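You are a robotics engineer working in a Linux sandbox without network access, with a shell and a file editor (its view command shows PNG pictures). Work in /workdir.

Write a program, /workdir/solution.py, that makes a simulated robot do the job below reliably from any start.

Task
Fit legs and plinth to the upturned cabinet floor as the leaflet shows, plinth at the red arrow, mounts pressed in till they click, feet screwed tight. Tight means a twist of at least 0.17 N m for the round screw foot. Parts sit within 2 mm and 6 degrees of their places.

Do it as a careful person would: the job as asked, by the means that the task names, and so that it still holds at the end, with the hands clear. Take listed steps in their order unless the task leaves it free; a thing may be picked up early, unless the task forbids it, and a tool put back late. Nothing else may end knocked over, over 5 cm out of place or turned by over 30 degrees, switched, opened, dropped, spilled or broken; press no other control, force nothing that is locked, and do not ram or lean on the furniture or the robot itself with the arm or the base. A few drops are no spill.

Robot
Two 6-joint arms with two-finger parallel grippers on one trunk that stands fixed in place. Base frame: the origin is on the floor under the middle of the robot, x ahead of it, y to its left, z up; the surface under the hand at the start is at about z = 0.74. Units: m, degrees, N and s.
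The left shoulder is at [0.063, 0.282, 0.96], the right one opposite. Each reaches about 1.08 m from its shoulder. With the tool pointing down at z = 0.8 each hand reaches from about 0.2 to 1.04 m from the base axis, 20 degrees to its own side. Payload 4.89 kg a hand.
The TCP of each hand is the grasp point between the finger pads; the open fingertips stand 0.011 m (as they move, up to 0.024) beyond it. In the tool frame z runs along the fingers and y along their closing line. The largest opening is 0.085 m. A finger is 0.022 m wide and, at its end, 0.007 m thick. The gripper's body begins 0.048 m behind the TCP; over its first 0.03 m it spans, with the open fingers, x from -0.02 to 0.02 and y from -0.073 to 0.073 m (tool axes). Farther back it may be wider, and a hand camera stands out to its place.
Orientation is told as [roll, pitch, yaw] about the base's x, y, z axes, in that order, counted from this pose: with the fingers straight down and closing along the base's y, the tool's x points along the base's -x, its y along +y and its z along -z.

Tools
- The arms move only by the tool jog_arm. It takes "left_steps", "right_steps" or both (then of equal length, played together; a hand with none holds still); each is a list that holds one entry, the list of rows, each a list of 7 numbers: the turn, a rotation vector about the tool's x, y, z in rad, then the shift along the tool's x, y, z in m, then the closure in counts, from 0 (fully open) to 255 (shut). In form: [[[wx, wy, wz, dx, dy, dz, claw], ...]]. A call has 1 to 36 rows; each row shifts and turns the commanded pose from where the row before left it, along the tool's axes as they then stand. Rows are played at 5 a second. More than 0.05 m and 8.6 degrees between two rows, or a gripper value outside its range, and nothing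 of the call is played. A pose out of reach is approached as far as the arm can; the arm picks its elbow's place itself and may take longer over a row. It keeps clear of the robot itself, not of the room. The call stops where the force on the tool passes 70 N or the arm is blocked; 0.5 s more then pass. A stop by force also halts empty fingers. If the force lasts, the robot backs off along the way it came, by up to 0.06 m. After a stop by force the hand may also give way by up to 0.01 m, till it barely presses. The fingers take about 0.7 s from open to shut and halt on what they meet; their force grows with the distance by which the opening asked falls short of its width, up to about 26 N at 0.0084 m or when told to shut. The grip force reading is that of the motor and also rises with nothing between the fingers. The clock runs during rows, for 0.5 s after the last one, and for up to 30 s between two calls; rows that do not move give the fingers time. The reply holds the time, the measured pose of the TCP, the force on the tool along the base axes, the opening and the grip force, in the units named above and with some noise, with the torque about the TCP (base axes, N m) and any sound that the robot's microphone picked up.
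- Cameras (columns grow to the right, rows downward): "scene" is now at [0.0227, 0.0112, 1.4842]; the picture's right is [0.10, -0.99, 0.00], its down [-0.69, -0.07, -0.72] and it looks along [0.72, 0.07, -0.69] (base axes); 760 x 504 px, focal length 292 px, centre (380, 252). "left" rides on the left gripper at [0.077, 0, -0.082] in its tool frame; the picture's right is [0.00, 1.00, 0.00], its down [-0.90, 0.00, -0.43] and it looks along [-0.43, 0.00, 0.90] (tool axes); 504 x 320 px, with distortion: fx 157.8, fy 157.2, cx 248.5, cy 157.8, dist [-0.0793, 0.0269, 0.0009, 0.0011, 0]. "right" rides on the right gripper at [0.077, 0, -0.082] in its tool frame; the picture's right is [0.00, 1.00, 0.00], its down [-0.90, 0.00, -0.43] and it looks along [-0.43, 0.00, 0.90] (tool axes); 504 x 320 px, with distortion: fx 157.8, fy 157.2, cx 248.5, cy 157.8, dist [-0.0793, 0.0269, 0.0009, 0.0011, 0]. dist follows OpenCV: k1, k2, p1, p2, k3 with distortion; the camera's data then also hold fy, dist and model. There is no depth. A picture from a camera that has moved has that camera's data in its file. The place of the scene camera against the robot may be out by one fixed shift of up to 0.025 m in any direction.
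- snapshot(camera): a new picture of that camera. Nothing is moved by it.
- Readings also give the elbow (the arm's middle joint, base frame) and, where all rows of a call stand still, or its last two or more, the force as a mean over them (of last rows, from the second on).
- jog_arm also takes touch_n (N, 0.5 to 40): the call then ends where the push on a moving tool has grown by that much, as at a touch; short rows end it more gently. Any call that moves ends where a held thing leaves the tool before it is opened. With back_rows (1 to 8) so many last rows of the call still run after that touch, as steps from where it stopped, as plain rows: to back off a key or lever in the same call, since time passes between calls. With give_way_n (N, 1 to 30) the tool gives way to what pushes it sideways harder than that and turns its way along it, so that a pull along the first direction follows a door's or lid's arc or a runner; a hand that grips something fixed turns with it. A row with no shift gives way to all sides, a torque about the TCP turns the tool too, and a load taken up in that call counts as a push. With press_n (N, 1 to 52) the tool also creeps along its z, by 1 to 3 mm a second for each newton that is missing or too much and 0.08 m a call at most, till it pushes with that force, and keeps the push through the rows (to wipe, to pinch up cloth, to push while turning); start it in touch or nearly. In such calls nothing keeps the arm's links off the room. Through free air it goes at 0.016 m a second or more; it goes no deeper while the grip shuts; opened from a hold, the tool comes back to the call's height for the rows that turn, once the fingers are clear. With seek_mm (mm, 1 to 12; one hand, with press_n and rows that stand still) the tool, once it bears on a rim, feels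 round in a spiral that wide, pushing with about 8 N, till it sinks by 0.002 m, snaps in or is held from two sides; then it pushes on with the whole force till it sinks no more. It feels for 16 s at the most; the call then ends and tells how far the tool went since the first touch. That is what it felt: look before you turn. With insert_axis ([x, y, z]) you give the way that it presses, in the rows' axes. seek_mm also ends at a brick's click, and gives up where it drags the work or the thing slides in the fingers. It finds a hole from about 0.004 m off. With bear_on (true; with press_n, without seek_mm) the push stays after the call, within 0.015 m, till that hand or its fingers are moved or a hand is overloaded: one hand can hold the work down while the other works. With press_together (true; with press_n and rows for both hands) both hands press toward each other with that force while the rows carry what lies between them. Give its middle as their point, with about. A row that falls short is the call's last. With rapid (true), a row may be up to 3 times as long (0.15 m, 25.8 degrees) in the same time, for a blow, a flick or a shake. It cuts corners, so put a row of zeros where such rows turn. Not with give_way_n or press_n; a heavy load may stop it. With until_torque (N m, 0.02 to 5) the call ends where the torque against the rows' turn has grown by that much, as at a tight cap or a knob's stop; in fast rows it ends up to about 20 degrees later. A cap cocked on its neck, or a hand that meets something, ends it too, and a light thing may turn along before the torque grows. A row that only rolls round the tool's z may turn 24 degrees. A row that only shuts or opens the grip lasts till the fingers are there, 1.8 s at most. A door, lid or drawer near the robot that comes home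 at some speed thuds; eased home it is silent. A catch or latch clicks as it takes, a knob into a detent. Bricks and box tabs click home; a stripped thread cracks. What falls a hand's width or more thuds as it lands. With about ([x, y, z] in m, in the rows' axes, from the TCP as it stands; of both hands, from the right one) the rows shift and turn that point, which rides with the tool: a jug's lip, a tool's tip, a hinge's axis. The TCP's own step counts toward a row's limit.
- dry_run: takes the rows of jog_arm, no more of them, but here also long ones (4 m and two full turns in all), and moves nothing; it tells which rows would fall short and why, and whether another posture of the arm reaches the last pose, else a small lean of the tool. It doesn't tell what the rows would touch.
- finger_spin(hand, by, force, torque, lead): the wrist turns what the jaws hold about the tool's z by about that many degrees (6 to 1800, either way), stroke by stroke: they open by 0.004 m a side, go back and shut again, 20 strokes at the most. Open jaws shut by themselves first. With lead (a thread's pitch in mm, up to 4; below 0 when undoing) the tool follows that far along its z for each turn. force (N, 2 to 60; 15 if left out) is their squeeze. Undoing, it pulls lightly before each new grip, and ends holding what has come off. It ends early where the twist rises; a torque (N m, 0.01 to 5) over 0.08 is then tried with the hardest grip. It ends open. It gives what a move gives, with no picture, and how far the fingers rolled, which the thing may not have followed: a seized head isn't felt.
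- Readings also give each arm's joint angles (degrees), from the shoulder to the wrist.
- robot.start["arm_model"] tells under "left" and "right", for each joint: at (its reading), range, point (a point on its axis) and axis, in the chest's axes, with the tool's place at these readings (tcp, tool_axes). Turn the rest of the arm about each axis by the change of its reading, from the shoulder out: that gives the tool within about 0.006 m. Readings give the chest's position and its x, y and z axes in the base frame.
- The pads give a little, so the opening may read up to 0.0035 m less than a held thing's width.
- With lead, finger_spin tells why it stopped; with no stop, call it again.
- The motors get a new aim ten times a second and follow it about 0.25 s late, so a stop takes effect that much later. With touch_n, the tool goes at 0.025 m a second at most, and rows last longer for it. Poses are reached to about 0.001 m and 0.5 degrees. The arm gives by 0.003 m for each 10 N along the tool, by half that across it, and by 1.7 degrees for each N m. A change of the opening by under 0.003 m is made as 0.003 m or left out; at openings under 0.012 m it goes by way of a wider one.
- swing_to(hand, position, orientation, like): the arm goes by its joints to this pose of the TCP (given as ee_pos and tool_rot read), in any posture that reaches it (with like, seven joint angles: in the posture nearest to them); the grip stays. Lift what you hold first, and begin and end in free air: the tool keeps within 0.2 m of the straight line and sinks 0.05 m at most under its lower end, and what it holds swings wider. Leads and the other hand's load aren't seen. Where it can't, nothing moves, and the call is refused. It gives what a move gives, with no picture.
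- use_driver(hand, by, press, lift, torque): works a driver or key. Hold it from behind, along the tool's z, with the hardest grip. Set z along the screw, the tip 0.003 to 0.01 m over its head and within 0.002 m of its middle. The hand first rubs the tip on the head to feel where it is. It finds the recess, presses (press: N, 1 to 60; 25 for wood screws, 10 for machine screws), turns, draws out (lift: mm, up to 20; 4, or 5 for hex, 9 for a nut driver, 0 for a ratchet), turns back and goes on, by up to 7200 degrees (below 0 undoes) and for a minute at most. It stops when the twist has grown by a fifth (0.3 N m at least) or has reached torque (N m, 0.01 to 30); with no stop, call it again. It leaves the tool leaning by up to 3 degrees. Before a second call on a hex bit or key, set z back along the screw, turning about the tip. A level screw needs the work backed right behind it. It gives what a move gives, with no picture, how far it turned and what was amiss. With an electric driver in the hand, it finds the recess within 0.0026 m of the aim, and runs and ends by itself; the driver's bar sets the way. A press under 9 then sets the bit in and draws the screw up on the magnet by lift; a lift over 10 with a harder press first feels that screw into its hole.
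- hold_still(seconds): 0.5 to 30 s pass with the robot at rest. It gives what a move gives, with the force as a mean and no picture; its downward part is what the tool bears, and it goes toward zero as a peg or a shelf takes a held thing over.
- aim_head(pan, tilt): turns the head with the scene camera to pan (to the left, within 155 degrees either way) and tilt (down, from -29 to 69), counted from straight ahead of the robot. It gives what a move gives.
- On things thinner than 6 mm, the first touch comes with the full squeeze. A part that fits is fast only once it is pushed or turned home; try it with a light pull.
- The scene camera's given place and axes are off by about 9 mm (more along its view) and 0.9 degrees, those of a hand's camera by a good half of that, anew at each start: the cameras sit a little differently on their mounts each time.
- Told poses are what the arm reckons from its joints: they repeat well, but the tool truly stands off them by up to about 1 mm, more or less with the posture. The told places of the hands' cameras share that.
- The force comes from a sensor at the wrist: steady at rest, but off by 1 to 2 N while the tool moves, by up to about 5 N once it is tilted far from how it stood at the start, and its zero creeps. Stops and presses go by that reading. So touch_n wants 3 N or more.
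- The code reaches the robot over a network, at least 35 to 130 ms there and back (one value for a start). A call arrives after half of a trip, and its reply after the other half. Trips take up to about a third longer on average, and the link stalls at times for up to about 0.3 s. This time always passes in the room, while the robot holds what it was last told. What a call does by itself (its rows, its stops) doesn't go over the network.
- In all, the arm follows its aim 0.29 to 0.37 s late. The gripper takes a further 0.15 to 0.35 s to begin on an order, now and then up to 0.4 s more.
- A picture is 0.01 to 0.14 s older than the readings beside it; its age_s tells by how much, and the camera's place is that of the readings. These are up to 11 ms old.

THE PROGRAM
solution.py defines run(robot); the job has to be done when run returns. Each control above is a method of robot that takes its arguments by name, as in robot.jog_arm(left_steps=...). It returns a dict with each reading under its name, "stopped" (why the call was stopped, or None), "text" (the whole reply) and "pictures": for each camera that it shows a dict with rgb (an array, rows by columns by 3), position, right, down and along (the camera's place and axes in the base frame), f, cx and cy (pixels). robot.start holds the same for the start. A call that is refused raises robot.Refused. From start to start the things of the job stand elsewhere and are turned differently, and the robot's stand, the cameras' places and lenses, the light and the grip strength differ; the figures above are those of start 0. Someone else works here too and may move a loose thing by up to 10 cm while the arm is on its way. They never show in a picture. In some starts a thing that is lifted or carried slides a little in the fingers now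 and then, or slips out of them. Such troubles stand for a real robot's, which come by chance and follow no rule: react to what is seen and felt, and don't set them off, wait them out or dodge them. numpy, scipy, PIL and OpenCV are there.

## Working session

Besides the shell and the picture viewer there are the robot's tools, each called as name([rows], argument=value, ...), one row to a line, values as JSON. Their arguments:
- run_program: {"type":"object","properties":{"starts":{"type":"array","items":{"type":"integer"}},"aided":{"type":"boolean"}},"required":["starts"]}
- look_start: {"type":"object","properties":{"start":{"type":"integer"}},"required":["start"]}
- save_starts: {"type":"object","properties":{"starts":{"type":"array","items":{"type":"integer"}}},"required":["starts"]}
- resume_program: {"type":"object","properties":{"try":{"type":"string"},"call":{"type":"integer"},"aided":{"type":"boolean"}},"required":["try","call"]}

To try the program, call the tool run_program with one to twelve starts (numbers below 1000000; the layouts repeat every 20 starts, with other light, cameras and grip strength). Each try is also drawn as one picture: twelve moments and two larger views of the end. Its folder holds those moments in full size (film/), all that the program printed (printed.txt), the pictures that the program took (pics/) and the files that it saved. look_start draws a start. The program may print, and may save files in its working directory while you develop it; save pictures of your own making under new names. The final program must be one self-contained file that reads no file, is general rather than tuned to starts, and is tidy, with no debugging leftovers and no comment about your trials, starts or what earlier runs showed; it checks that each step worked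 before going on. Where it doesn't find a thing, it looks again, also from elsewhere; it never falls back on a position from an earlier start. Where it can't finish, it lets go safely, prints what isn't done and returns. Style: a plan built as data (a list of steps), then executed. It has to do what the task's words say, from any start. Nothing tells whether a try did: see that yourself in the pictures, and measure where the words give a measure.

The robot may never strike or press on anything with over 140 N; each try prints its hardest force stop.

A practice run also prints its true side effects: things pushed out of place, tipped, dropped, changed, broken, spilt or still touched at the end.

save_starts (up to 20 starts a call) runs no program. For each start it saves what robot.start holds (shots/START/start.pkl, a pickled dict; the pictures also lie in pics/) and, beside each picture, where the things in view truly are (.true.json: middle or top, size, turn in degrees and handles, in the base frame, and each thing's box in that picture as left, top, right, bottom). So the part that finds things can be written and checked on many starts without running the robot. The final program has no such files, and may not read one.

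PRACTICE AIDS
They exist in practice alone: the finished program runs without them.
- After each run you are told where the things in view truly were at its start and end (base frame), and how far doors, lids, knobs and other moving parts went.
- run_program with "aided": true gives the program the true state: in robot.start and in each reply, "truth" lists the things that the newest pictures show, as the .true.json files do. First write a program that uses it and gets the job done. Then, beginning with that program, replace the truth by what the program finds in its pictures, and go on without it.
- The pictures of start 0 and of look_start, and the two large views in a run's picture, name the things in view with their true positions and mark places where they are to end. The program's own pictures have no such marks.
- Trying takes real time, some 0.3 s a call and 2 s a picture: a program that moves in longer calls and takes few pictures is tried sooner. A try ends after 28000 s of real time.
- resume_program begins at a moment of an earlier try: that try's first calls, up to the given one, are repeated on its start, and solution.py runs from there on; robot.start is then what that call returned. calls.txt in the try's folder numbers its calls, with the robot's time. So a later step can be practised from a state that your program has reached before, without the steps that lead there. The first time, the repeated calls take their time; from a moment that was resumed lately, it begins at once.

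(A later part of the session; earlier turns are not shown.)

```bash
cd /workdir && ls && ls dev && wc -l dev/m*.py solution.py && ls runs | tail -20
```

```text
all.txt
data
dev
dev_014
dev_018
pics
runs
shots
solution.py
start0
__pycache__
base0.py
brief.sh
build.py
cal0.py
col0.py
ctx.sh
debug.py
delta1.pkl
dims.py
exp.py
floor0.py
lib.py
look.py
m0_head.py
m1_shapes.py
m2_vision.py
m3_find.py
m4_arm.py
m5_bench.py
m6_grasps.py
m7_job.py
m8_plan.py
mont.py
py
sub.py
survey_solution.py
t1.py
t2.py
t_blob.py
t_cal.py
t_det.py
t_grip0.py
t_ortho.py
t_plan.py
t_sift.py
t_stock.py
t_stock2.py
t_tray.py
x_seek.py
x_small.py
    93 dev/m0_head.py
   210 dev/m1_shapes.py
   374 dev/m2_vision.py
   164 dev/m3_find.py
   205 dev/m4_arm.py
   121 dev/m5_bench.py
   160 dev/m6_grasps.py
   569 dev/m7_job.py
    37 dev/m8_plan.py
    12 dev/mont.py
  2076 solution.py
  4021 total
014_start107
014_start110
014_start112
014_start115
014_start118
014_start119
015_start106
016_start106
016_start107
016_start112
016_start119
017_start106
018_start120
018_start121
018_start122
018_start123
018_start124
018_start125
018_start128
018_start129
```

```bash
cd /workdir && cat dev/m0_head.py dev/m1_shapes.py dev/m2_vision.py
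```

```text
"""Fits mounts, legs, catches, feet, plinth and vent to the upturned cabinet floor.

Poses are 4 x 4 matrices in metres; shapes are given in millimetres.
"""
import collections
import functools
import itertools

import cv2
import numpy as np
from scipy import ndimage
from scipy.optimize import linear_sum_assignment
from scipy.spatial.distance import cdist
from scipy.spatial.transform import Rotation

cv2.setNumThreads(1)

MM = 0.001
TABLE_Z = 0.74
FLOOR_Z = TABLE_Z + 0.02
UP = np.array([0.0, 0.0, 1.0])
norm = np.linalg.norm
inv = np.linalg.inv


class Trouble(Exception):
    """A step did not work out."""


# ---------------------------------------------------------------- geometry

def shift(x=0.0, y=0.0, z=0.0):
    T = np.eye(4)
    T[:3, 3] = x, y, z
    return T


def twist(rotvec):
    T = np.eye(4)
    T[:3, :3] = cv2.Rodrigues(np.asarray(rotvec, float))[0]
    return T


def turn(axis, degrees):
    return twist(np.eye(3)["xyz".index(axis)] * np.radians(degrees))


def rotvec_of(T):
    return Rotation.from_matrix(T[:3, :3]).as_rotvec()


def apply(T, points):
    return points @ T[:3, :3].T + T[:3, 3]


def placed(T, position):
    """The orientation of T at another position."""
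    T = T.copy()
    T[:3, 3] = position
    return T


def unit(v):
    return v / (norm(v, axis=-1, keepdims=True) + 1e-12)


def angle(a, b):
    return np.degrees(np.arccos(np.clip(unit(a) @ unit(b), -1, 1)))


def apart(A, B):
    """Distance in metres and angle in degrees between two poses."""
    cosine = ((A[:3, :3] * B[:3, :3]).sum() - 1) / 2
    return norm(A[:3, 3] - B[:3, 3]), np.degrees(np.arccos(np.clip(cosine, -1, 1)))


def between(A, B, fraction):
    T = A @ twist(rotvec_of(inv(A) @ B) * fraction)
    return placed(T, A[:3, 3] + (B[:3, 3] - A[:3, 3]) * fraction)


def lifted(poses, height):
    return shift(z=height) @ poses


def backed(tools, distance):
    """The tool poses drawn back along their fingers."""
    return tools @ shift(z=-distance)


def heading(T):
    return np.degrees(np.arctan2(T[1, 0], T[0, 0]))


# ------------------------------------------------------------------ shapes

DARK, GREY, ORANGE, GREEN, WHITE, WOOD, SHINY = range(7)


class Solid:
    """A convex piece, square or round: rings (z, half x[, half y]) stacked about a point (x, y).

    A hole is only a dark patch with a rim, on the level of its last ring.
    """

    def __init__(self, tone, rings, sides=4, at=(0, 0), hole=False, pose=np.eye(4)):
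        self.tone, self.hole, self.round = tone, hole, sides > 4
        z, rx, ry = np.array([(r[0], r[1], r[-1]) for r in rings]).T * MM
        around = (np.arange(sides) + 0.5) * 2 * np.pi / sides
        grow = 2 / (1 + np.cos(np.pi / sides)) if self.round else np.sqrt(2)
        self.frame = pose @ shift(at[0] * MM, at[1] * MM, (z[0] + z[-1]) / 2)
        self.half = np.array([rx.max(), ry.max(), (z[-1] - z[0]) / 2])
        V = apply(self.frame, np.dstack([np.outer(rx, grow * np.cos(around)), np.outer(ry, grow * np.sin(around)),
                                         np.outer(z - (z[0] + z[-1]) / 2, np.ones(sides))]))
        W = np.roll(V, -1, 1)
        walls = unit(np.cross(unit(W - V)[:-1], unit(V[1:] - V[:-1])))
        lid = np.tile(pose[:3, 2], (1, sides, 1))
        faces = np.concatenate([-lid, walls, lid])
        self.corners = V.reshape(-1, 3)
        self.normals = np.vstack([walls.reshape(-1, 3), -lid[0, 0], lid[0, 0]])
        self.offsets = (self.corners @ self.normals.T).max(0)
        if hole:
            self.edges = np.stack([V[-1], W[-1], lid[0], lid[0]], 1)
        else:
            self.edges = np.vstack([np.stack([V, W, faces[:-1], faces[1:]], 2).reshape(-1, 4, 3),
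                                    np.stack([V[:-1], V[1:], np.roll(walls, 1, 1), walls], 2).reshape(-1, 4, 3)])

    def holds(self, points):
        return (points @ self.normals.T < self.offsets).all(1)

    def distance(self, points):
        """Signed distance of points from the box or cylinder round this piece."""
        q = np.abs((points - self.frame[:3, 3]) @ self.frame[:3, :3])
        if self.round:
            q[..., 0], q[..., 1] = np.hypot(q[..., 0], q[..., 1]), -1
        q -= self.half
        return norm(np.maximum(q, 0), axis=-1) + np.minimum(q.max(-1), 0)

    def crossings(self, points, rays):
        """Where the lines through the points enter and leave this piece, in lengths of their rays."""
        slope = rays @ self.normals.T + 1e-15
        t = (self.offsets - points @ self.normals.T) / slope
        return np.where(slope < 0, t, -np.inf).max(1), np.where(slope > 0, t, np.inf).min(1)

    def skin(self, pitch, rng):
        """Points spread over the surface, with their normals."""
        x, y, z = self.half
        count = int(8 * (x * y + y * z + z * x) / pitch ** 2) + 12
        rays = (unit(rng.normal(size=(count, 3))) * self.half) @ self.frame[:3, :3].T
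        reach = (self.offsets - self.normals @ self.frame[:3, 3]) / np.maximum(rays @ self.normals.T, 1e-12)
        return self.frame[:3, 3] + rays * reach.min(1)[:, None], self.normals[reach.argmin(1)]


def box(tone, xs, ys, zs, **more):
    half = (abs(xs[1] - xs[0]) / 2, abs(ys[1] - ys[0]) / 2)
    return Solid(tone, [(zs[0], *half), (zs[1], *half)], at=(np.mean(xs), np.mean(ys)), **more)


def square_ring(tone, at, outer, inner, zs):
    (x, y), (ox, oy), (ix, iy) = at, outer, inner
    return ([box(tone, (x - ox, x + ox), (y + s * iy, y + s * oy), zs) for s in (1, -1)]
            + [box(tone, (x + s * ix, x + s * ox), (y - iy, y + iy), zs) for s in (1, -1)])


class Shape:
    """A rigid thing: its pieces, sample points on its edges and its surface, and the ways it can rest.

    rests are turns (about x, about y) out of the upright pose; symmetry counts the turns about z that look alike.
    """

    def __init__(self, name, solids, symmetry=1, rests=((0, 0),), pitch=2 * MM):
        self.name, self.symmetry, self.tone = name, symmetry, solids[0].tone
        self.solids = [s for s in solids if not s.hole]
        self.rests = [turn("x", a) @ turn("y", b) for a, b in rests]
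        self.corners = np.vstack([s.corners for s in self.solids])
        self.middle = (self.corners.max(0) + self.corners.min(0)) / 2
        self.radius = norm(self.corners - self.middle, axis=1).max()
        self.aspects = {}
        edges, skins, rng = [], [], np.random.default_rng(0)
        for solid in solids:
            others = [s for s in self.solids if s is not solid]
            counts = np.maximum(1, np.round(norm(solid.edges[:, 1] - solid.edges[:, 0], axis=1) / pitch)).astype(int)
            start, end, n1, n2 = np.repeat(solid.edges, counts, 0).transpose(1, 0, 2)
            points = start + (end - start) * np.concatenate([(np.arange(c) + 0.5) / c for c in counts])[:, None]
            keep = np.ones(len(points), bool)
            for other, side in itertools.product(others, (0.3 * MM, -0.3 * MM)):
                if other.tone == solid.tone and not solid.hole:
                    keep &= ~other.holds(points + side * unit(n1 - n2))
            sharp = ((n1 * n2).sum(1) < 0.5) | solid.hole
            edges.append([a[keep] for a in (points, unit(end - start), n1, n2, sharp, keep * solid.tone)])
            points, normals = solid.skin(2 * pitch, rng)
            keep = normals @ solid.frame[:3, 2] > 0.9 if solid.hole else np.ones(len(points), bool)
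            for other in solids:
                if other is not solid and not solid.hole:
                    keep &= ~other.holds(points + normals * (-0.2 * MM if other.hole else 0.2 * MM))
            skins.append([a[keep] for a in (points, normals, keep * solid.tone)])
        self.points, self.tangents, self.n1, self.n2, self.sharp, self.edge_tones = map(np.concatenate, zip(*edges))
        self.skin, self.skin_normals, self.skin_tones = map(np.concatenate, zip(*skins))

    def distance(self, points):
        return np.min([s.distance(points) for s in self.solids], 0)

    def blocking(self, points, eye):
        """For each point: whether this shape lies before it, and whether behind it, as seen from eye."""
        before, behind = np.zeros((2, len(points)), bool)
        for solid in self.solids:
            enter, leave = solid.crossings(points, eye - points)
            before |= (enter < leave) & (leave > 0.002) & (enter < 1)
            behind |= (enter < leave) & (leave <= 0.002)
        return before, behind

    def aspect(self, eye):
        """What shows from eye: edge samples, which of them lie on the outline, and surface samples."""
        rays = eye - self.points
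        front1, front2 = (rays * self.n1).sum(1) > 0, (rays * self.n2).sum(1) > 0
        edges = np.flatnonzero((front1 ^ front2) | (front1 & self.sharp))
        skin = np.flatnonzero((unit(eye - self.skin) * self.skin_normals).sum(1) > 0.2)
        probes = np.vstack([self.points[edges] + 0.1 * MM * (self.n1 + self.n2)[edges],
                            self.skin[skin] + 0.2 * MM * self.skin_normals[skin]])
        before, behind = self.blocking(probes, eye)
        outline = (front1 ^ front2)[edges] & ~behind[:len(edges)]
        return edges[~before[:len(edges)]], outline[~before[:len(edges)]], skin[~before[len(edges):]]

    def rough_aspect(self, eye):
        """A few samples of the aspect from about that direction, always equally many."""
        key = tuple(np.round(unit(eye - self.middle) * 4.5).astype(int))
        if key not in self.aspects:
            edges, outline, skin = self.aspect(self.middle + unit(np.array(key) + 0.01) * 0.3)
            self.aspects[key] = [a[np.linspace(0, len(a) - 1, n).astype(int)]
                                 for a, n in ((edges, 48), (edges[outline], 16), (skin, 20))]
        return self.aspects[key]

    def alike(self, pose):
        """The poses that look the same as this one."""
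        return [pose @ turn("z", 360 * k / self.symmetry) for k in range(self.symmetry)]


# The floor's origin is the middle of its upper face; its arrow points along -y.
SITES = [(x, y) for y in (-78, 92) for x in (-98, 98)]
HOLES = np.array([(x + dx, y, 0) for x, y in SITES for dx in (-18, 18)]) * MM
FLOOR = Shape("floor", [
    box(WHITE, (-140, 140), (-140, 140), (-20, 0)),
    *[Solid(DARK, [(-1, 4.9), (0, 4.9)], 20, hole[:2] / MM, hole=True) for hole in HOLES],
], pitch=8 * MM)

MOUNT = Shape("mount", [
    box(GREY, (-27.8, 27.8), (-22.9, 22.9), (0.4, 3.4)),
    Solid(GREY, [(3, 21.4), (24.8, 21.4)], 32),
    Solid(DARK, [(24, 12.3), (24.8, 12.3)], hole=True),
    *[Solid(GREY, [(-11.8, 3.7), (-10.3, 4.8), (1, 4.8)], 10, (x, 0)) for x in (-18, 18)],
], 2, [(0, 0), (28, 0), (53, 0), (96, 0), (0, 15), (0, 29), (15, 15), (-15, 15), (0, 100), (180, 0), (140, 0)])

LEG = Shape("leg", [
    Solid(DARK, [(-19.8, 9.9), (-16.8, 12), (1, 12)]),
    box(DARK, (-16.7, 16.7), (-16.7, 16.7), (0, 22)),
    Solid(DARK, [(21, 13.9), (58, 13.9), (61, 12.1)]),
    Solid(DARK, [(60, 9.1), (61, 9.1)], 24, hole=True),
], 4, [(0, 0), (90, 0), (78, 0), (102, 0), (180, 0)])

CATCH = Shape("catch", [
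    *square_ring(ORANGE, (0, 0), (19.3, 19.3), (14.2, 14.2), (0, 15.8)),
    box(ORANGE, (-5.2, 5.2), (-36, -19), (0.1, 14.4)),
    box(ORANGE, (-10.9, 10.9), (-39.4, -35.4), (0, 14)),
], 1, [(0, 0), (14, 0), (-14, 0), (0, 18), (0, -18), (0, 90), (0, -90), (-90, 0)])

FOOT = Shape("foot", [
    Solid(DARK, [(0.3, 25.4), (11.4, 25.4)], 32),
    Solid(DARK, [(-24, 7), (-22, 8.6), (1, 8.6)], 16),
], 36, [(0, 0), (28, 0), (53, 0), (75, 0), (100, 0), (180, 0)])

PLINTH = Shape("plinth", [
    box(GREEN, (-139.6, 139.6), (-8, 8), (0, 54)),
    *[box(GREEN, (s * 58.4, s * 139.6), (-8, 8), (54, 97.8)) for s in (1, -1)],
    *[box(DARK, (x + a, x + b), (8, 16.8), (z, 71.6))
      for x in (-98, 98) for a, b, z in ((-16.9, -5.7, 42), (5.7, 16.9, 42), (-5.7, 5.7, 66))],
], 1, [(0, 0), (90, 0), (-97, 0)], 3 * MM)

VENT = Shape("vent", [
    box(DARK, (-58, 58), (-8.5, 8.5), (0, 44)),
    *[box(SHINY, (-64.8, 64.8), (s * 8.5, s * 10.9), (-6, 44)) for s in (1, -1)],
    *[box(DARK, (s * 3.3, s * 52.6), (z - 1.7, z + 1.7), (10, 10.9), hole=True, pose=turn("z", yaw) @ turn("x", 90))
      for s in (1, -1) for z in (7, 32.5) for yaw in (0, 180)],
], 2, [(0, 0), (90, 0), (180, 0)], 3 * MM)


def tray(half_y, legs, feet, mounts, pad, pins):
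    """A tray with the nests that its parts come in; its origin is the middle of its upper face."""
    solids = [box(WOOD, (-137.5, 137.5), (-half_y, half_y), (-9, 0)), Solid(WOOD, [(0, 13), (5, 13)], at=pad)]
    solids += [Solid(WOOD, [(0, 3, 7), (10, 3, 7)], at=at) for at in pins]
    for spots, (x, y), height in ((legs, (20.3, 20.3), 19.3), (feet, (18, 18), 23), (mounts, (14, 32), 11.3)):
        for at in spots:
            solids += [Solid(WOOD, [(0, x, y), (height, x, y)], at=at),
                       Solid(DARK, [(height - 1, x - 8, y - 8), (height, x - 8, y - 8)], at=at, hole=True)]
    return Shape("tray", solids, pitch=5 * MM)


TRAYS = [tray(139.5, [(96, 108), (0, -96)], [(0, 98), (0, 4)], [(-98, 100), (-98, 8)], (-90, -90),
              itertools.product((83, 113), (8, -87))),
         tray(145, [(0, 120), (0, 52)], [(0, -26), (0, -112)], [(-98, -10), (-98, -104)], (-90, 90),
              itertools.product((86, 110), (60, -60)))]

# The leaflet's origin is the middle of its lower edge; it leans back toward +x.
LEAFLET = Shape("leaflet", [box(WHITE, (0, 2), (-210, 210), (0, 290), pose=turn("y", 20))], pitch=8 * MM)

# ------------------------------------------------------------------ vision

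LEVELS = (0, 9 * MM, 20 * MM)  # the table, a tray, the floor


def ramp(x, low, high):
    return np.clip((x - low) / (high - low), 0, 1)


def fingertip(gap):
    """How far the fingertips stand beyond the TCP at this opening."""
    return np.sqrt(0.0575 ** 2 - (gap / 2 - 0.0055) ** 2) - 0.033


class View:
    """One picture, its corrected camera, and the colour and edge maps drawn from it.

    hands lists the hands in it as (told tool pose, opening); frame takes told places to the ones worked with.
    Views that are given one and the same error share a camera whose place is mended as shapes are fitted to them.
    """

    def __init__(self, picture, offset=np.zeros(6), white=np.ones(3), hands=(), frame=np.eye(4), error=None):
        self.picture, self.white, self.hands, self.frame, self.error = picture, white, hands, frame, error
        self.told = np.eye(4)
        self.told[:3] = np.column_stack([picture[k] for k in ("right", "down", "along", "position")])
        self.focal = np.array([picture["f"], picture.get("fy", picture["f"])])
        self.centre = np.array([picture["cx"], picture["cy"]])
        self.dist = np.array(picture.get("dist", np.zeros(5)), float)
        self.size = np.array(picture["rgb"].shape[1::-1])
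        self.correct(offset)

    def correct(self, offset):
        self.pose = self.frame @ self.told @ shift(*offset[:3]) @ twist(offset[3:])

    @property
    def eye(self):
        return self.pose[:3, 3] if self.error is None else apply(self.pose, self.error)
< truncated lines 342-408 >
...n,
                plain * ramp(light, 0.9, 1.15), warm * (1 - orange), 0.7 + 0 * light]
        return (np.array(maps) * 255).astype(np.uint8) * self.free

    def grain(self):
        """Edge strength (up to 1) with twice the edge normal's angle, as a complex number for each pixel."""
        smooth = cv2.GaussianBlur(self.colours, (0, 0), 0.8)
        dx, dy = cv2.Sobel(smooth, -1, 1, 0) / 8, cv2.Sobel(smooth, -1, 0, 1) / 8
        tensor = np.dstack([(dx * dx - dy * dy).sum(2), 2 * (dx * dy).sum(2)])
        tensor /= norm(tensor, axis=2, keepdims=True) + 16
        return cv2.GaussianBlur(tensor, (0, 0), 0.8).view(np.complex64).ravel() * self.free


class Part:
    """A thing on the bench: its shape, its pose, and how well that matched the pictures."""

    def __init__(self, shape, pose, score=0.0):
        self.shape, self.pose, self.score = shape, pose, score
        self.tries = collections.Counter()

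    @property
    def middle(self):
        return apply(self.pose, self.shape.middle)

    @property
    def bounds(self):
        corners = apply(self.pose, self.shape.corners)
        return corners.min(0), corners.max(0)

    def distance(self, points):
        return self.shape.distance((points - self.pose[:3, 3]) @ self.pose[:3, :3])


def visible(shape, pose, view, others):
    """The shape's aspect in a view, less what the fingers and the other parts hide."""
    edges, outline, skin = shape.aspect(apply(inv(pose), view.eye))
    points = apply(pose, np.vstack([shape.points[edges], shape.skin[skin]]))
    keep = view.free[view.index(view.project(points))] > 0
    middle = apply(pose, shape.middle)
    sight = unit(view.eye - middle)
    for other in others:
        offset = other.middle - middle
        if norm(offset - sight * max(offset @ sight, 0)) < shape.radius + other.shape.radius:
            back = inv(other.pose)
            keep &= ~other.shape.blocking(apply(back, points), apply(back, view.eye))[0]
    return edges[keep[:len(edges)]], outline[keep[:len(edges)]], skin[keep[len(edges):]]


def edge_normals(shape, edges, rotation, slopes):
    """Picture normals of the edge samples, pointing outward on the outline."""
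    along = ((shape.tangents[edges] @ rotation)[..., None] * slopes).sum(-2)
    normals = unit(along[..., ::-1] * (-1, 1))
    outward = (((shape.n1 + shape.n2)[edges] @ rotation)[..., None] * slopes).sum(-2)
    return normals * np.where((normals * outward).sum(-1, keepdims=True) < 0, -1, 1)


def find_edges(view, pixels, normals, tones, reach):
    """The best edge within reach pixels along each normal: its offset and how much to trust it.

    Where a tone is given (not SHINY), the edge should have that tone on its inner side.
    """
    steps = np.arange(-reach - 1.5, reach + 1.6, 0.5)
    lines = pixels[:, None] + normals[:, None] * steps[:, None]
    profile = sum(cv2.remap(view.colours, (lines + k * normals[:, None, ::-1] * (-1, 1)).astype(np.float32), None,
                            cv2.INTER_CUBIC if reach <= 2 else cv2.INTER_LINEAR) for k in (-1, 0, 1)) / 3
    rise = norm(profile[:, 4:] - profile[:, :-4], axis=2)
    before, peak, after = rise[:, :-2], rise[:, 1:-1], rise[:, 2:]
    index = view.index(lines)
    member = view.tones[tones[:, None], index] / 255
    fitting = np.where((tones == SHINY)[:, None], 1, 0.3 + 0.7 * member[:, :-6] * (1 - 0.6 * member[:, 6:]))
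    worth = ((peak >= before) & (peak > after)) * peak / (peak + 12) * fitting * view.free[index[:, 6:]]
    best = np.arange(len(pixels)), (worth * np.exp(-(steps[3:-3] / reach) ** 2)).argmax(1)
    fine = 0.25 * (before - after)[best] / np.minimum((before - 2 * peak + after)[best], -1e-6)
    return steps[3:-3][best[1]] + np.clip(fine, -0.5, 0.5), worth[best] * peak[best] / (peak[best] + 15)


def refine(shape, pose, views, others=(), reaches=(4, 3, 2, 2), slack=(9, 9, 9, 20, 20, 20)):
    """Pulls a pose onto the edges in the views; slack (mm, degrees) is how far it may be off along and about the axes."""
    spread = np.r_[np.array(slack[:3]) * MM, np.radians(slack[3:]), np.full(3, 1.5 * MM)]
    first, error = Part(shape, pose), next((v.error for v in views if v.error is not None), np.zeros(3))
    for count, reach in enumerate(reaches):
        if count % 2 == 0:
            aspects = [visible(shape, pose, view, others) for view in views]
        middle, rows = apply(pose, shape.middle), []
        for view, (edges, outline, _) in zip(views, aspects):
            if len(edges) > 8:
                points = apply(pose, shape.points[edges])
                pixels, slopes = view.slopes(points)
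                normals = edge_normals(shape, edges, pose[:3, :3].T, slopes)
                push = (slopes * normals[:, None]).sum(2)
                found = find_edges(view, pixels, normals, np.where(outline, shape.edge_tones[edges], SHINY), reach)
                rows.append(np.column_stack([push, np.cross(points - middle, push),
                                             -push @ view.pose[:3, :3] * (view.error is not None), *found]))
        if not rows:
            break
        rows = np.vstack(rows)
        J, offsets, trust = rows[:, :9] * spread, rows[:, 9], rows[:, 10]
        drift, step = np.r_[middle - first.middle, rotvec_of(pose @ inv(first.pose)), error] / spread, np.zeros(9)
        for _ in range(4):
            weights = trust / (1 + ((offsets - J @ step) / (0.35 * reach)) ** 2) / max(reach - 1, 1)
            step = np.linalg.solve((J.T * weights) @ J + np.eye(9), J.T @ (weights * offsets) - drift)
        step *= spread
        pose = shift(*(middle + step[:3])) @ twist(step[3:6]) @ shift(*-middle) @ pose
        error += step[6:]
    return pose


def match(shape, pose, views, others=()):
    """How well a pose fits the views, from 0 to 1: edges in place, the right tone inside, another tone outside."""
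    sums, counts = np.zeros(4), np.full(4, 5.0)
    for view in views:
        edges, outline, skin = visible(shape, pose, view, others)
        if len(edges) > 8:
            pixels, slopes = view.slopes(apply(pose, shape.points[edges]))
            normals = edge_normals(shape, edges, pose[:3, :3].T, slopes)
            offsets, trust = find_edges(view, pixels, normals, np.full(len(edges), SHINY), 2)
            aligned = (view.grain[view.index(pixels)] * (normals @ (1, -1j)) ** 2).real
            hits = np.exp(-(offsets / 0.9) ** 2) * ramp(trust, 0.03, 0.3) * ramp(aligned, -0.1, 0.15)
            tones, spots = shape.skin_tones[skin], view.index(view.project(apply(pose, shape.skin[skin])))
            outside = view.tones[shape.edge_tones[edges], view.index(pixels + 2.5 * normals)][outline] / 255
            brackets = view.tones[DARK:GREY + 1, spots[tones == DARK]].max(0) / 255
            terms = hits, view.tones[tones, spots] / 255, 1 - outside, brackets - 0.4
            sums += [t.sum() for t in terms]
            counts += [len(t) for t in terms]
    edge, inside, outside, brackets = sums / counts
    return edge * (0.2 + 0.8 * inside) * (0.85 + 0.8 * brackets if shape is PLINTH else 0.6 + 0.4 * outside)


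def scan(shape, poses, moves, views, count, spacing):
    """The few of the poses that fit the views best, each shifted by the best of the moves, spacing degrees apart."""
    R, origins = poses[:, :3, :3].transpose(0, 2, 1), poses[:, :3, 3]
    scores = np.zeros((len(poses), len(moves)))
    for view in views:
        eyes = (R @ (view.eye - origins)[..., None])[..., 0]
        edges, outline, skin = map(np.array, zip(*map(shape.rough_aspect, eyes)))
        slopes = view.slopes((shape.middle @ R + origins).mean(0))[1]
        offsets = np.round(moves @ slopes).astype(np.int32) @ np.array([1, view.size[0]], np.int32)

        def lookup(maps, points, nudge=0.0, layer=0):
            index = view.index(view.project(points @ R + origins[:, None]) + nudge) + layer * len(view.free)
            return maps.take(index.astype(np.int32)[..., None] + offsets, mode="clip")

        phases = (edge_normals(shape, edges, R, slopes) @ (1, -1j)).astype(np.complex64) ** 2
        scores += (phases[:, None] @ lookup(view.grain, shape.points[edges]))[:, 0].real / edges.shape[1]
        scores += lookup(view.tones, shape.skin[skin], 0, shape.skin_tones[skin]).mean(1, np.float32) * 0.5 / 255
        nudge = 3 * edge_normals(shape, outline, R, slopes)
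        scores -= lookup(view.tones, shape.points[outline], nudge, shape.tone).mean(1, np.float32) * 0.2 / 255
    found = []
    for k in np.argsort(-scores.max(1))[:30]:
        pose = shift(*moves[scores[k].argmax()]) @ poses[k]
        if len(found) < count and all(apart(pose, twin)[1] > spacing for p in found for twin in shape.alike(p)):
            found.append(pose)
    return found


def guesses(shape, spot, views, spread=12 * MM, count=4):
    """The best few of many rough poses near a spot: each way of resting, at every heading, on each level."""
    turns = [turn("z", yaw) @ rest for rest in shape.rests
             for yaw in np.arange(0, 360 / shape.symmetry if abs(rest[2, 2]) > 0.99 else 360, 15)]
    poses = [placed(T, np.r_[(spot - apply(T, shape.middle))[:2], TABLE_Z - apply(T, shape.corners)[:, 2].min()]) for T in turns]
    steps = np.linspace(-spread, spread, 7)
    return scan(shape, np.array(poses), np.array(list(itertools.product(steps, steps, LEVELS))), views, count, 20)


def slips(shape, grip, views):
    """The best few of the rough poses that a part may have slid and tipped to between the pads."""
    poses = [turn("y", pitch) @ twin for twin in twins(shape, grip) for pitch in range(-44, 45, 4)]
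    moves = np.array(list(itertools.product(range(-18, 19, 2), [0], range(-10, 31, 2)))) * MM
    return scan(shape, np.array(poses), moves, views, 3, 7)


def twins(shape, pose):
    """This pose and the ones that are easily mistaken for it."""
    flips = {s: shift(z=z * MM) @ turn("x", 180) for s, z in ((VENT, 38), (LEG, 41), (FOOT, 11.7))} | {PLINTH: turn("z", 180)}
    return [pose, pose @ flips[shape]] if shape in flips else [pose]


def credit(shape, pose, others):
    """Less than 1 for a pose that would lie sunk in the table, the floor or a tray."""
    points = apply(pose, shape.skin)
    gaps = [p.shape.solids[0].distance(apply(inv(p.pose), points)) for p in others if p.shape in (FLOOR, *TRAYS)]
    return 1 - 0.5 * ramp(-np.min([points[:, 2] - TABLE_Z, *gaps]), 3 * MM, 7 * MM) if gaps else 1


def best_views(views, point, count):
    """The nearest views that show the surroundings of a point."""
    around = point + np.vstack([np.eye(3), -np.eye(3)]) * 0.02
    showing = [v for v in views if v.free[v.index(v.project(around))].sum() >= 5]
    return sorted(showing, key=lambda v: norm(v.eye - point))[:count]


def best_fit(shape, poses, views, others=(), slack=(9, 9, 9, 20, 20, 20)):
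    """The part that comes of refining the most promising of several rough poses."""
    def score(pose):
        return match(shape, pose, views, others) * credit(shape, pose, others)

    best = max((refine(shape, pose, views, others, (4, 3, 2, 2), slack) for pose in poses), key=score)
    best = refine(shape, best, views, others, (2, 2, 1.5, 1), slack)
    return Part(shape, best, score(best))


def levelled(foot, views, others):
    """A foot that seems nearly level is taken to be level if that fits at all, as its tilt hardly shows from above."""
    disc = FOOT.solids[0].frame[:3, 3]
    level = best_fit(FOOT, twins(FOOT, shift(*(apply(foot.pose, disc) - disc))), views, others, (9, 9, 9, 0.3, 0.3, 1))
    return level if abs(foot.pose[2, 2]) > 0.9 and level.score > 0.72 * foot.score else foot


def plan_grid(centre, half_x, half_y, z, pitch):
    x, y = np.meshgrid(np.arange(-half_x, half_x, pitch), np.arange(-half_y, half_y, pitch), indexing="ij")
    return np.dstack([x + centre[0], y + centre[1], np.full_like(x, z)])


def peaks(scores, width, least):
    """Indices of the local maxima above least, best first."""
    found = np.argwhere((scores == ndimage.maximum_filter(scores, width)) & (scores > least))
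    return sorted(map(tuple, found), key=lambda k: -scores[k])


def blobs(views, tone, centre, reach):
    """Spots within reach (x, y) of centre where the views agree on a small lump of this tone."""
    grids = np.array([plan_grid(centre, *reach, TABLE_Z + h * MM, 5 * MM) for h in (17, 30, 43, 65)])
    votes, voters = np.zeros((2, *grids.shape[:3]), np.float32)
    for view in views:
        index = view.index(view.project(grids))
        weight = view.free[index] * ramp(norm(grids - view.eye, axis=-1), 0.6, 0.35)
        votes += weight * view.tones[tone][index] / 255
        voters += weight
    share = (votes / (voters + 0.3)) ** 2
    lumps = (ndimage.gaussian_filter(share, (0, 2, 2)) - ndimage.gaussian_filter(share, (0, 7, 7))).max(0)
    return [grids[1][k] for k in peaks(lumps, 7, 0.05)]


def outline_guesses(shape, views, centre, reach, count=3):
    """Rough poses of a long shape: where the rim of its top matches the edges that the views agree on."""
    found = []
    for rest, level in itertools.product(shape.rests, LEVELS):
        points, tangents = apply(rest, shape.points), shape.tangents @ rest[:3, :3].T
        low, high = points[:, 2].min(), points[:, 2].max()
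        rim = (points[:, 2] > high - 3 * MM) & (np.abs(tangents[:, 2]) < 0.3)
        grid = plan_grid(centre, *reach, TABLE_Z + level + high - low, 4 * MM)
        votes, voters = np.zeros(grid.shape[:2], np.complex64), 0.5
        for view in views:
            pixels = view.project(grid)
            index = view.index(pixels)
            across, along = (np.gradient(pixels, axis=k) @ (1, 1j) for k in (0, 1))
            grain = view.grain[index]
            normal = np.exp(-0.5j * np.angle(grain))
            weight = view.free[index] * ramp(norm(grid - view.eye, axis=-1), 0.6, 0.35)
            votes += weight * np.abs(grain) * np.exp(2j * np.angle((normal * across).real + 1j * (normal * along).real))
            voters += weight
        spectrum = np.fft.fft2((votes / voters).astype(np.complex64))
        for yaw in range(0, 360 if shape.symmetry == 1 or abs(rest[2, 2]) < 0.5 else 180, 4):
            spin = np.exp(1j * np.radians(yaw))
            cells = points[rim, :2] @ (1, 1j) * spin / (4 * MM)
            stencil = np.zeros(grid.shape[:2], np.complex64)
            np.add.at(stencil, (cells.real.round().astype(int), cells.imag.round().astype(int)),
                      -(tangents[rim, :2] @ (1, 1j) * spin) ** 2 / rim.sum())
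            scores = np.fft.ifft2(spectrum * np.fft.fft2(stencil).conj()).real
            k = np.unravel_index(scores.argmax(), scores.shape)
            found.append((scores[k], placed(turn("z", yaw) @ rest, grid[k] - UP * high)))
    poses = []
    for _, pose in sorted(found, key=lambda f: -f[0]):
        if len(poses) < count and all(apart(pose, p)[0] > 0.02 or apart(pose, p)[1] > 15 for p in poses):
            poses.append(pose)
    return poses
```

```bash
cd /workdir && sed -n 36,108p dev/m2_vision.py; cat dev/m3_find.py
```

```text
    @property
    def eye(self):
        return self.pose[:3, 3] if self.error is None else apply(self.pose, self.error)

    def project(self, points):
        c = (points - self.eye) @ self.pose[:3, :3]
        depth = np.maximum(c[..., 2], 0.005)
        x, y = np.clip(c[..., 0] / depth, -4, 4), np.clip(c[..., 1] / depth, -4, 4)
        k1, k2, p1, p2, k3 = self.dist
        r = x * x + y * y
        bulge = np.maximum(1 + r * (k1 + r * (k2 + r * k3)), 0.6)
        bent = np.stack([x * bulge + 2 * p1 * x * y + p2 * (r + 2 * x * x),
                         y * bulge + 2 * p2 * x * y + p1 * (r + 2 * y * y)], -1)
        return bent * self.focal + self.centre

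    def slopes(self, points):
        """Pixels of the points, and the pixels that each moves by per metre along the base axes."""
        pixels = self.project(points[..., None, :] + np.vstack([np.zeros(3), np.eye(3) * 1e-5]))
        return pixels[..., 0, :], (pixels[..., 1:, :] - pixels[..., :1, :]) / 1e-5

    def on_level(self, pixels, z):
        rays = cv2.undistortPoints(((pixels - self.centre) / self.focal)[:, None], np.eye(3), self.dist)[:, 0]
        rays = np.column_stack([rays, np.ones(len(rays))]) @ self.pose[:3, :3].T
        return self.eye + rays * (z - self.eye[2]) / rays[:, 2:]

    def index(self, pixels):
        """Flat indices into the maps; pixels outside the picture fall on its blanked border."""
        u = np.clip(pixels + 0.5, 0, self.size - 1).astype(np.int32)
        return u[..., 1] * self.size[0] + u[..., 0]

    def free(self):
        """1 where the picture shows the room, 0 on its border and on the hands."""
        mask = np.zeros(self.size[::-1], np.uint8)
        mask[2:-2, 2:-2] = 1
        for tool, gap in self.hands:
            half, tip = gap / 2, fingertip(gap)
            blocks = [((-0.0115, 0.0115), (half, half + 0.008), (tip - 0.04, tip)),
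                      ((-0.0125, 0.0125), (half, half + 0.013), (tip - 0.04, tip - 0.018)),
                      ((-0.02, 0.02), (half + 0.003, half + 0.034), (-0.06, tip - 0.036)),
                      ((-0.02, 0.02), (0, 0.075), (-0.075, -0.055))]
            for block, side in itertools.product(blocks, (1, -1)):
                corners = np.array(list(itertools.product(*block))) * (1, side, 1)
                pixels = np.clip(self.project(apply(self.frame @ tool, corners)), -3000, 3000).round().astype(np.int32)
                cv2.fillConvexPoly(mask, cv2.convexHull(pixels), 0)
            mask = cv2.erode(mask, np.ones((3, 3), np.uint8))
        return mask.ravel()

    def colours(self):
        """Brightness and two colour differences, after white balance."""
        r, g, b = cv2.split(self.picture["rgb"] / self.white.astype(np.float32))
        return np.dstack([(r + g + b) / 3, 1.2 * (r - g), 1.2 * (b - g)])

    def tones(self):
        """For each tone, how well each pixel fits it (0 to 255)."""
        rgb = cv2.GaussianBlur(self.picture["rgb"] / self.white.astype(np.float32), (0, 0), 0.7).reshape(-1, 3)
        red, blue = np.log((rgb[:, ::2] + 18) / (rgb[:, 1:2] + 18)).T
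        greenness, warmth, light = -(red + blue) / 2, red - blue, rgb.mean(1)
        bench = (greenness > 0.07) & (red < -0.06) & (self.free > 0)
        level, tint = (np.median(light[bench]), np.median(greenness[bench])) if bench.sum() > 1500 else (120, 0.15)
        light = light / np.clip(level, 80, 200)
        green = ramp(greenness, 0.35 * tint, 0.7 * tint) * ramp(-red, 0, 0.05)
        warm = ramp(warmth, 0.12, 0.3)
        plain = (1 - green) * (1 - warm)
        glaring = ramp(red + 0.45 * blue, 0, 0.05) * ramp(red, 0.1, 0.15) * ramp(light, 0.8, 1)
        orange = np.maximum(ramp(red + 0.25 * np.minimum(light, 1), 0.5, 0.65), 0.7 * glaring)
        dark = (1 - ramp(light, 0.42, 0.7)) * np.maximum(plain, 1 - ramp(light, 0.12, 0.25))
        maps = [dark, plain * ramp(light, 0.15, 0.45) * (1 - ramp(light, 1.45, 1.7)), orange, green,
                plain * ramp(light, 0.9, 1.15), warm * (1 - orange), 0.7 + 0 * light]
        return (np.array(maps) * 255).astype(np.uint8) * self.free

def find_floor(view):
    """The floor's rough pose in a wide picture, and how well it matched: a white square with a red arrow."""
    grid = plan_grid((0.85, 0), 0.5, 0.6, FLOOR_Z, 4 * MM)
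    plan = cv2.remap(view.picture["rgb"], view.project(grid).astype(np.float32), None, cv2.INTER_LINEAR).astype(np.float32)
    bright = np.percentile(plan.min(2), 98)
    white, red = ramp(plan.min(2) / bright, 0.7, 0.85), ramp((plan[..., 0] - plan[..., 1]) / bright, 0.15, 0.35)
    stencil, found = plan_grid((0, 0), 0.226, 0.226, 0, 4 * MM), []
    for yaw in range(0, 360, 3):
        x, y, _ = np.moveaxis(apply(turn("z", -yaw), stencil), 2, 0)
        out = np.maximum(abs(x), abs(y))
        inside, around, arrow = (np.float32(m / m.sum()) for m in (
            (out > 0.11) & (out < 0.138), (out > 0.143) & (out < 0.16), np.hypot(x, y + 0.095) < 0.02))
        scores = cv2.filter2D(white, -1, inside - around) + 2 * np.minimum(cv2.filter2D(red, -1, arrow), 0.2)
        k = np.unravel_index(scores.argmax(), scores.shape)
        found.append((scores[k], placed(turn("z", yaw), grid[k])))
    return max(found, key=lambda f: f[0])


def dots(view):
    """Pixels of the small dark dots on light ground."""
    grey = view.picture["rgb"].astype(np.float32).mean(2)
    free = view.free.reshape(grey.shape)
    ground = cv2.morphologyEx(grey, cv2.MORPH_CLOSE, np.ones((19, 19), np.uint8))
    depth = (ground - grey) / np.maximum(ground, 1)
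    labels, _ = ndimage.label((depth > 0.3) & (ground > 110))
    found = []
    for k, window in enumerate(ndimage.find_objects(labels), 1):
        window = tuple(slice(max(s.start - 3, 0), s.stop + 3) for s in window)
        dot = labels[window] == k
        if dot.sum() > 4 and max(dot.shape) < 25 and free[window].all() and depth[window].max() > 0.4:
            weights = np.clip(depth[window] - 0.08, 0, 0.4) * ndimage.binary_dilation(dot, np.ones((3, 3)))
            found.append(np.add(ndimage.center_of_mass(weights), [s.start for s in window])[::-1])
    return np.reshape(found, (-1, 2))


def hole_sightings(view, floor, reach):
    """Pairs (hole, pixel) of the floor's holes in a view; the floor may lie that far from the pose given."""
    pixels = dots(view)
    if len(pixels) == 0:
        return []
    best, pairs = 0, []
    for yaw, rise in itertools.product(np.linspace(-90, 90, 9) * reach, np.linspace(-0.25, 0.25, 9) * reach):
        offsets = (apply(turn("z", yaw) @ inv(floor), view.on_level(pixels, floor[2, 3] + rise))[:, None] - HOLES)[..., :2]
        for offset in offsets[norm(offsets, axis=2) < reach]:
            misses = norm(offsets - offset, axis=2)
            score = np.maximum(1 - misses.min(0) / (9 * MM), 0).sum() - 0.5 * norm(offset) / reach
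            if score > best:
                best, pairs = score, [(k, pixels[misses[:, k].argmin()]) for k in np.flatnonzero(misses.min(0) < 7 * MM)]
    return pairs


def calibrate(views, floor):
    """Finds a hand camera's offset and the floor's pose from the holes in several views of that camera.

    Returns the offset, the pose and the number of sightings that agree with them.
    """
    sightings = [(view, *map(np.array, zip(*pairs))) for view in views
                 if len(pairs := hole_sightings(view, floor, 0.08)) >= 4]
    spread = np.r_[5 * MM, 5 * MM, 9 * MM, [0.01] * 3, 0.1, 0.1, 1 * MM, 0.2]

    def floor_of(x):
        return floor @ shift(*(x * spread)[6:9]) @ twist(UP * x[9] * spread[9])

    def misses(x):
        for view in views:
            view.correct((x * spread)[:6])
        return np.concatenate([np.zeros(0)] + [(view.project(apply(floor_of(x), HOLES[holes])) - pixels).ravel()
                                               for view, holes, pixels in sightings])

    x = np.zeros(10)
    for tolerance in (100, 30, 8, 3, 1, 0.5, 0.4, 0.4):
        now = misses(x)
        J = np.column_stack([(misses(x + 1e-4 * e) - now) / 1e-4 for e in np.eye(10)])
        weights = 25 / (1 + (now / tolerance) ** 2)
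        x -= np.linalg.solve((J.T * weights) @ J + np.eye(10), J.T @ (weights * now) + x)
    return (x * spread)[:6], floor_of(x), (norm(misses(x).reshape(-1, 2), axis=1) < 0.7).sum()


def white_of(views, floor):
    """A camera's colour cast, from the pixels of the white floor that are not burnt out."""
    points = apply(floor, plan_grid((0, 0), 0.13, 0.13, 0, 6 * MM).reshape(-1, 3))
    colours = []
    for view in views:
        index = view.index(view.project(points))
        smooth = cv2.blur(view.picture["rgb"], (3, 3)).reshape(-1, 3)
        colours.append(smooth[index[view.free[index] > 0]].astype(float))
    colours = np.vstack(colours)
    usable = colours[(colours.max(1) < 247) & (colours.min(1) > 0.75 * np.median(colours.min(1)))]
    return np.median(usable / usable.mean(1, keepdims=True), 0) if len(usable) > 50 else np.ones(3)


def slide(shape, pose, views, reach, yaws):
    """The pose within reach on the same level, and turned by one of the yaws, whose edges fit the views best."""
    steps = np.arange(-reach, reach + MM, 3 * MM)
    moves = np.array(list(itertools.product(steps, steps, [0])))
    middle = apply(pose, shape.middle)
    poses = [shift(*middle) @ turn("z", yaw) @ shift(*-middle) @ pose for yaw in yaws]
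    scores = np.zeros((len(poses), len(moves)))
    for view in views:
        edges = visible(shape, pose, view, ())[0]
        edges = edges[::len(edges) // 120 + 1]
        for score, turned in zip(scores, poses):
            pixels, slopes = view.slopes(apply(turned, shape.points[edges]))
            phases = (edge_normals(shape, edges, turned[:3, :3].T, slopes) @ (1, -1j)) ** 2
            score += (phases @ view.grain[view.index(pixels[:, None] + moves @ slopes)]).real
    best = np.unravel_index(scores.argmax(), scores.shape)
    return shift(*moves[best[1]]) @ poses[best[0]]


def find_board(shape, views, pose, reach):
    """Finds a tray or the leaflet within reach of a pose, by its tone lying just inside its rim and not outside."""
    board, step = shape.solids[0], reach / 8
    rim = np.array([p for p in itertools.product(*[np.linspace(-1, 1, 9) if h > 0.05 else [0] for h in board.half])
                    if np.abs(p).max() == 1])
    probes = apply(board.frame, np.array([rim * (board.half - step), rim * (board.half + step)]))
    moves = np.array(list(itertools.product(np.arange(-8, 9) * step, np.arange(-8, 9) * step, [0])))
    poses = [pose @ turn("z", yaw) for yaw in range(-18, 19, 3)]
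    points = np.array([apply(p, probes) for p in poses])[:, None] + moves[:, None, None]
    scores = 0
    for view in views:
        index = view.index(view.project(points))
        tone = view.tones[shape.tone][index].astype(np.float32)
        scores += ((tone[:, :, 0] - tone[:, :, 1]) * view.free[index].all(2)).mean(2)
    best = np.unravel_index(scores.argmax(), scores.shape)
    pose = slide(shape, shift(*moves[best[1]]) @ poses[best[0]], views, 0.042, np.linspace(-4, 4, 7))
    pose = refine(shape, pose, views, (), (3, 2, 2, 1.5), (4, 4, 1, 0.2, 0.2, 1.5))
    return Part(shape, pose, match(shape, pose, views))


def clash(a, b):
    """Whether two parts would have to share the same room."""
    distance = norm(a.middle - b.middle)
    if distance > a.shape.radius + b.shape.radius or a.shape in TRAYS or b.shape in TRAYS:
        return False
    return distance < 18 * MM or min(p.distance(apply(q.pose, q.shape.skin)).min() for p, q in ((a, b), (b, a))) < -6 * MM


def likely_parts(shapes, views, centre, reach, known):
    """Everything within reach (x, y) of centre that looks like one of the shapes and is not a known part."""
    found = []
    for shape in {PLINTH, VENT} & set(shapes):
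        for pose in outline_guesses(shape, views, centre, reach, 5):
            found.append(best_fit(shape, twins(shape, pose), best_views(views, pose[:3, 3], 6), known))
    for tone, count in ((DARK, 14), (GREY, 8), (ORANGE, 3)):
        small = [s for s in shapes if s.tone == tone and s is not VENT]
        spots = [spot for spot in (blobs(views, tone, centre, reach) if small else [])
                 if all(p.shape in TRAYS or p.distance(spot) > 6 * MM for p in known)]
        for spot, shape in itertools.product(spots[:count], small):
            near = best_views(views, spot, 4)
            if len(near) > 1:
                found.append(best_fit(shape, guesses(shape, spot, near, spread=18 * MM, count=3), near, known))
    return found


def sift(candidates, wanted, known):
    """The best candidates that clash neither with the known parts nor with each other; wanted lists their shapes."""
    wanted, chosen = list(wanted), []
    for part in sorted(candidates, key=lambda p: -p.score * (1.8 if p.shape is VENT else 1)):
        low = apply(part.pose, part.shape.corners)[:, 2].min()
        if (part.shape in wanted and part.score > 0.24 and TABLE_Z - 6 * MM < low < FLOOR_Z + 15 * MM
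                and not any(clash(part, other) for other in known + chosen)):
            wanted.remove(part.shape)
            chosen.append(part)
    return chosen
```

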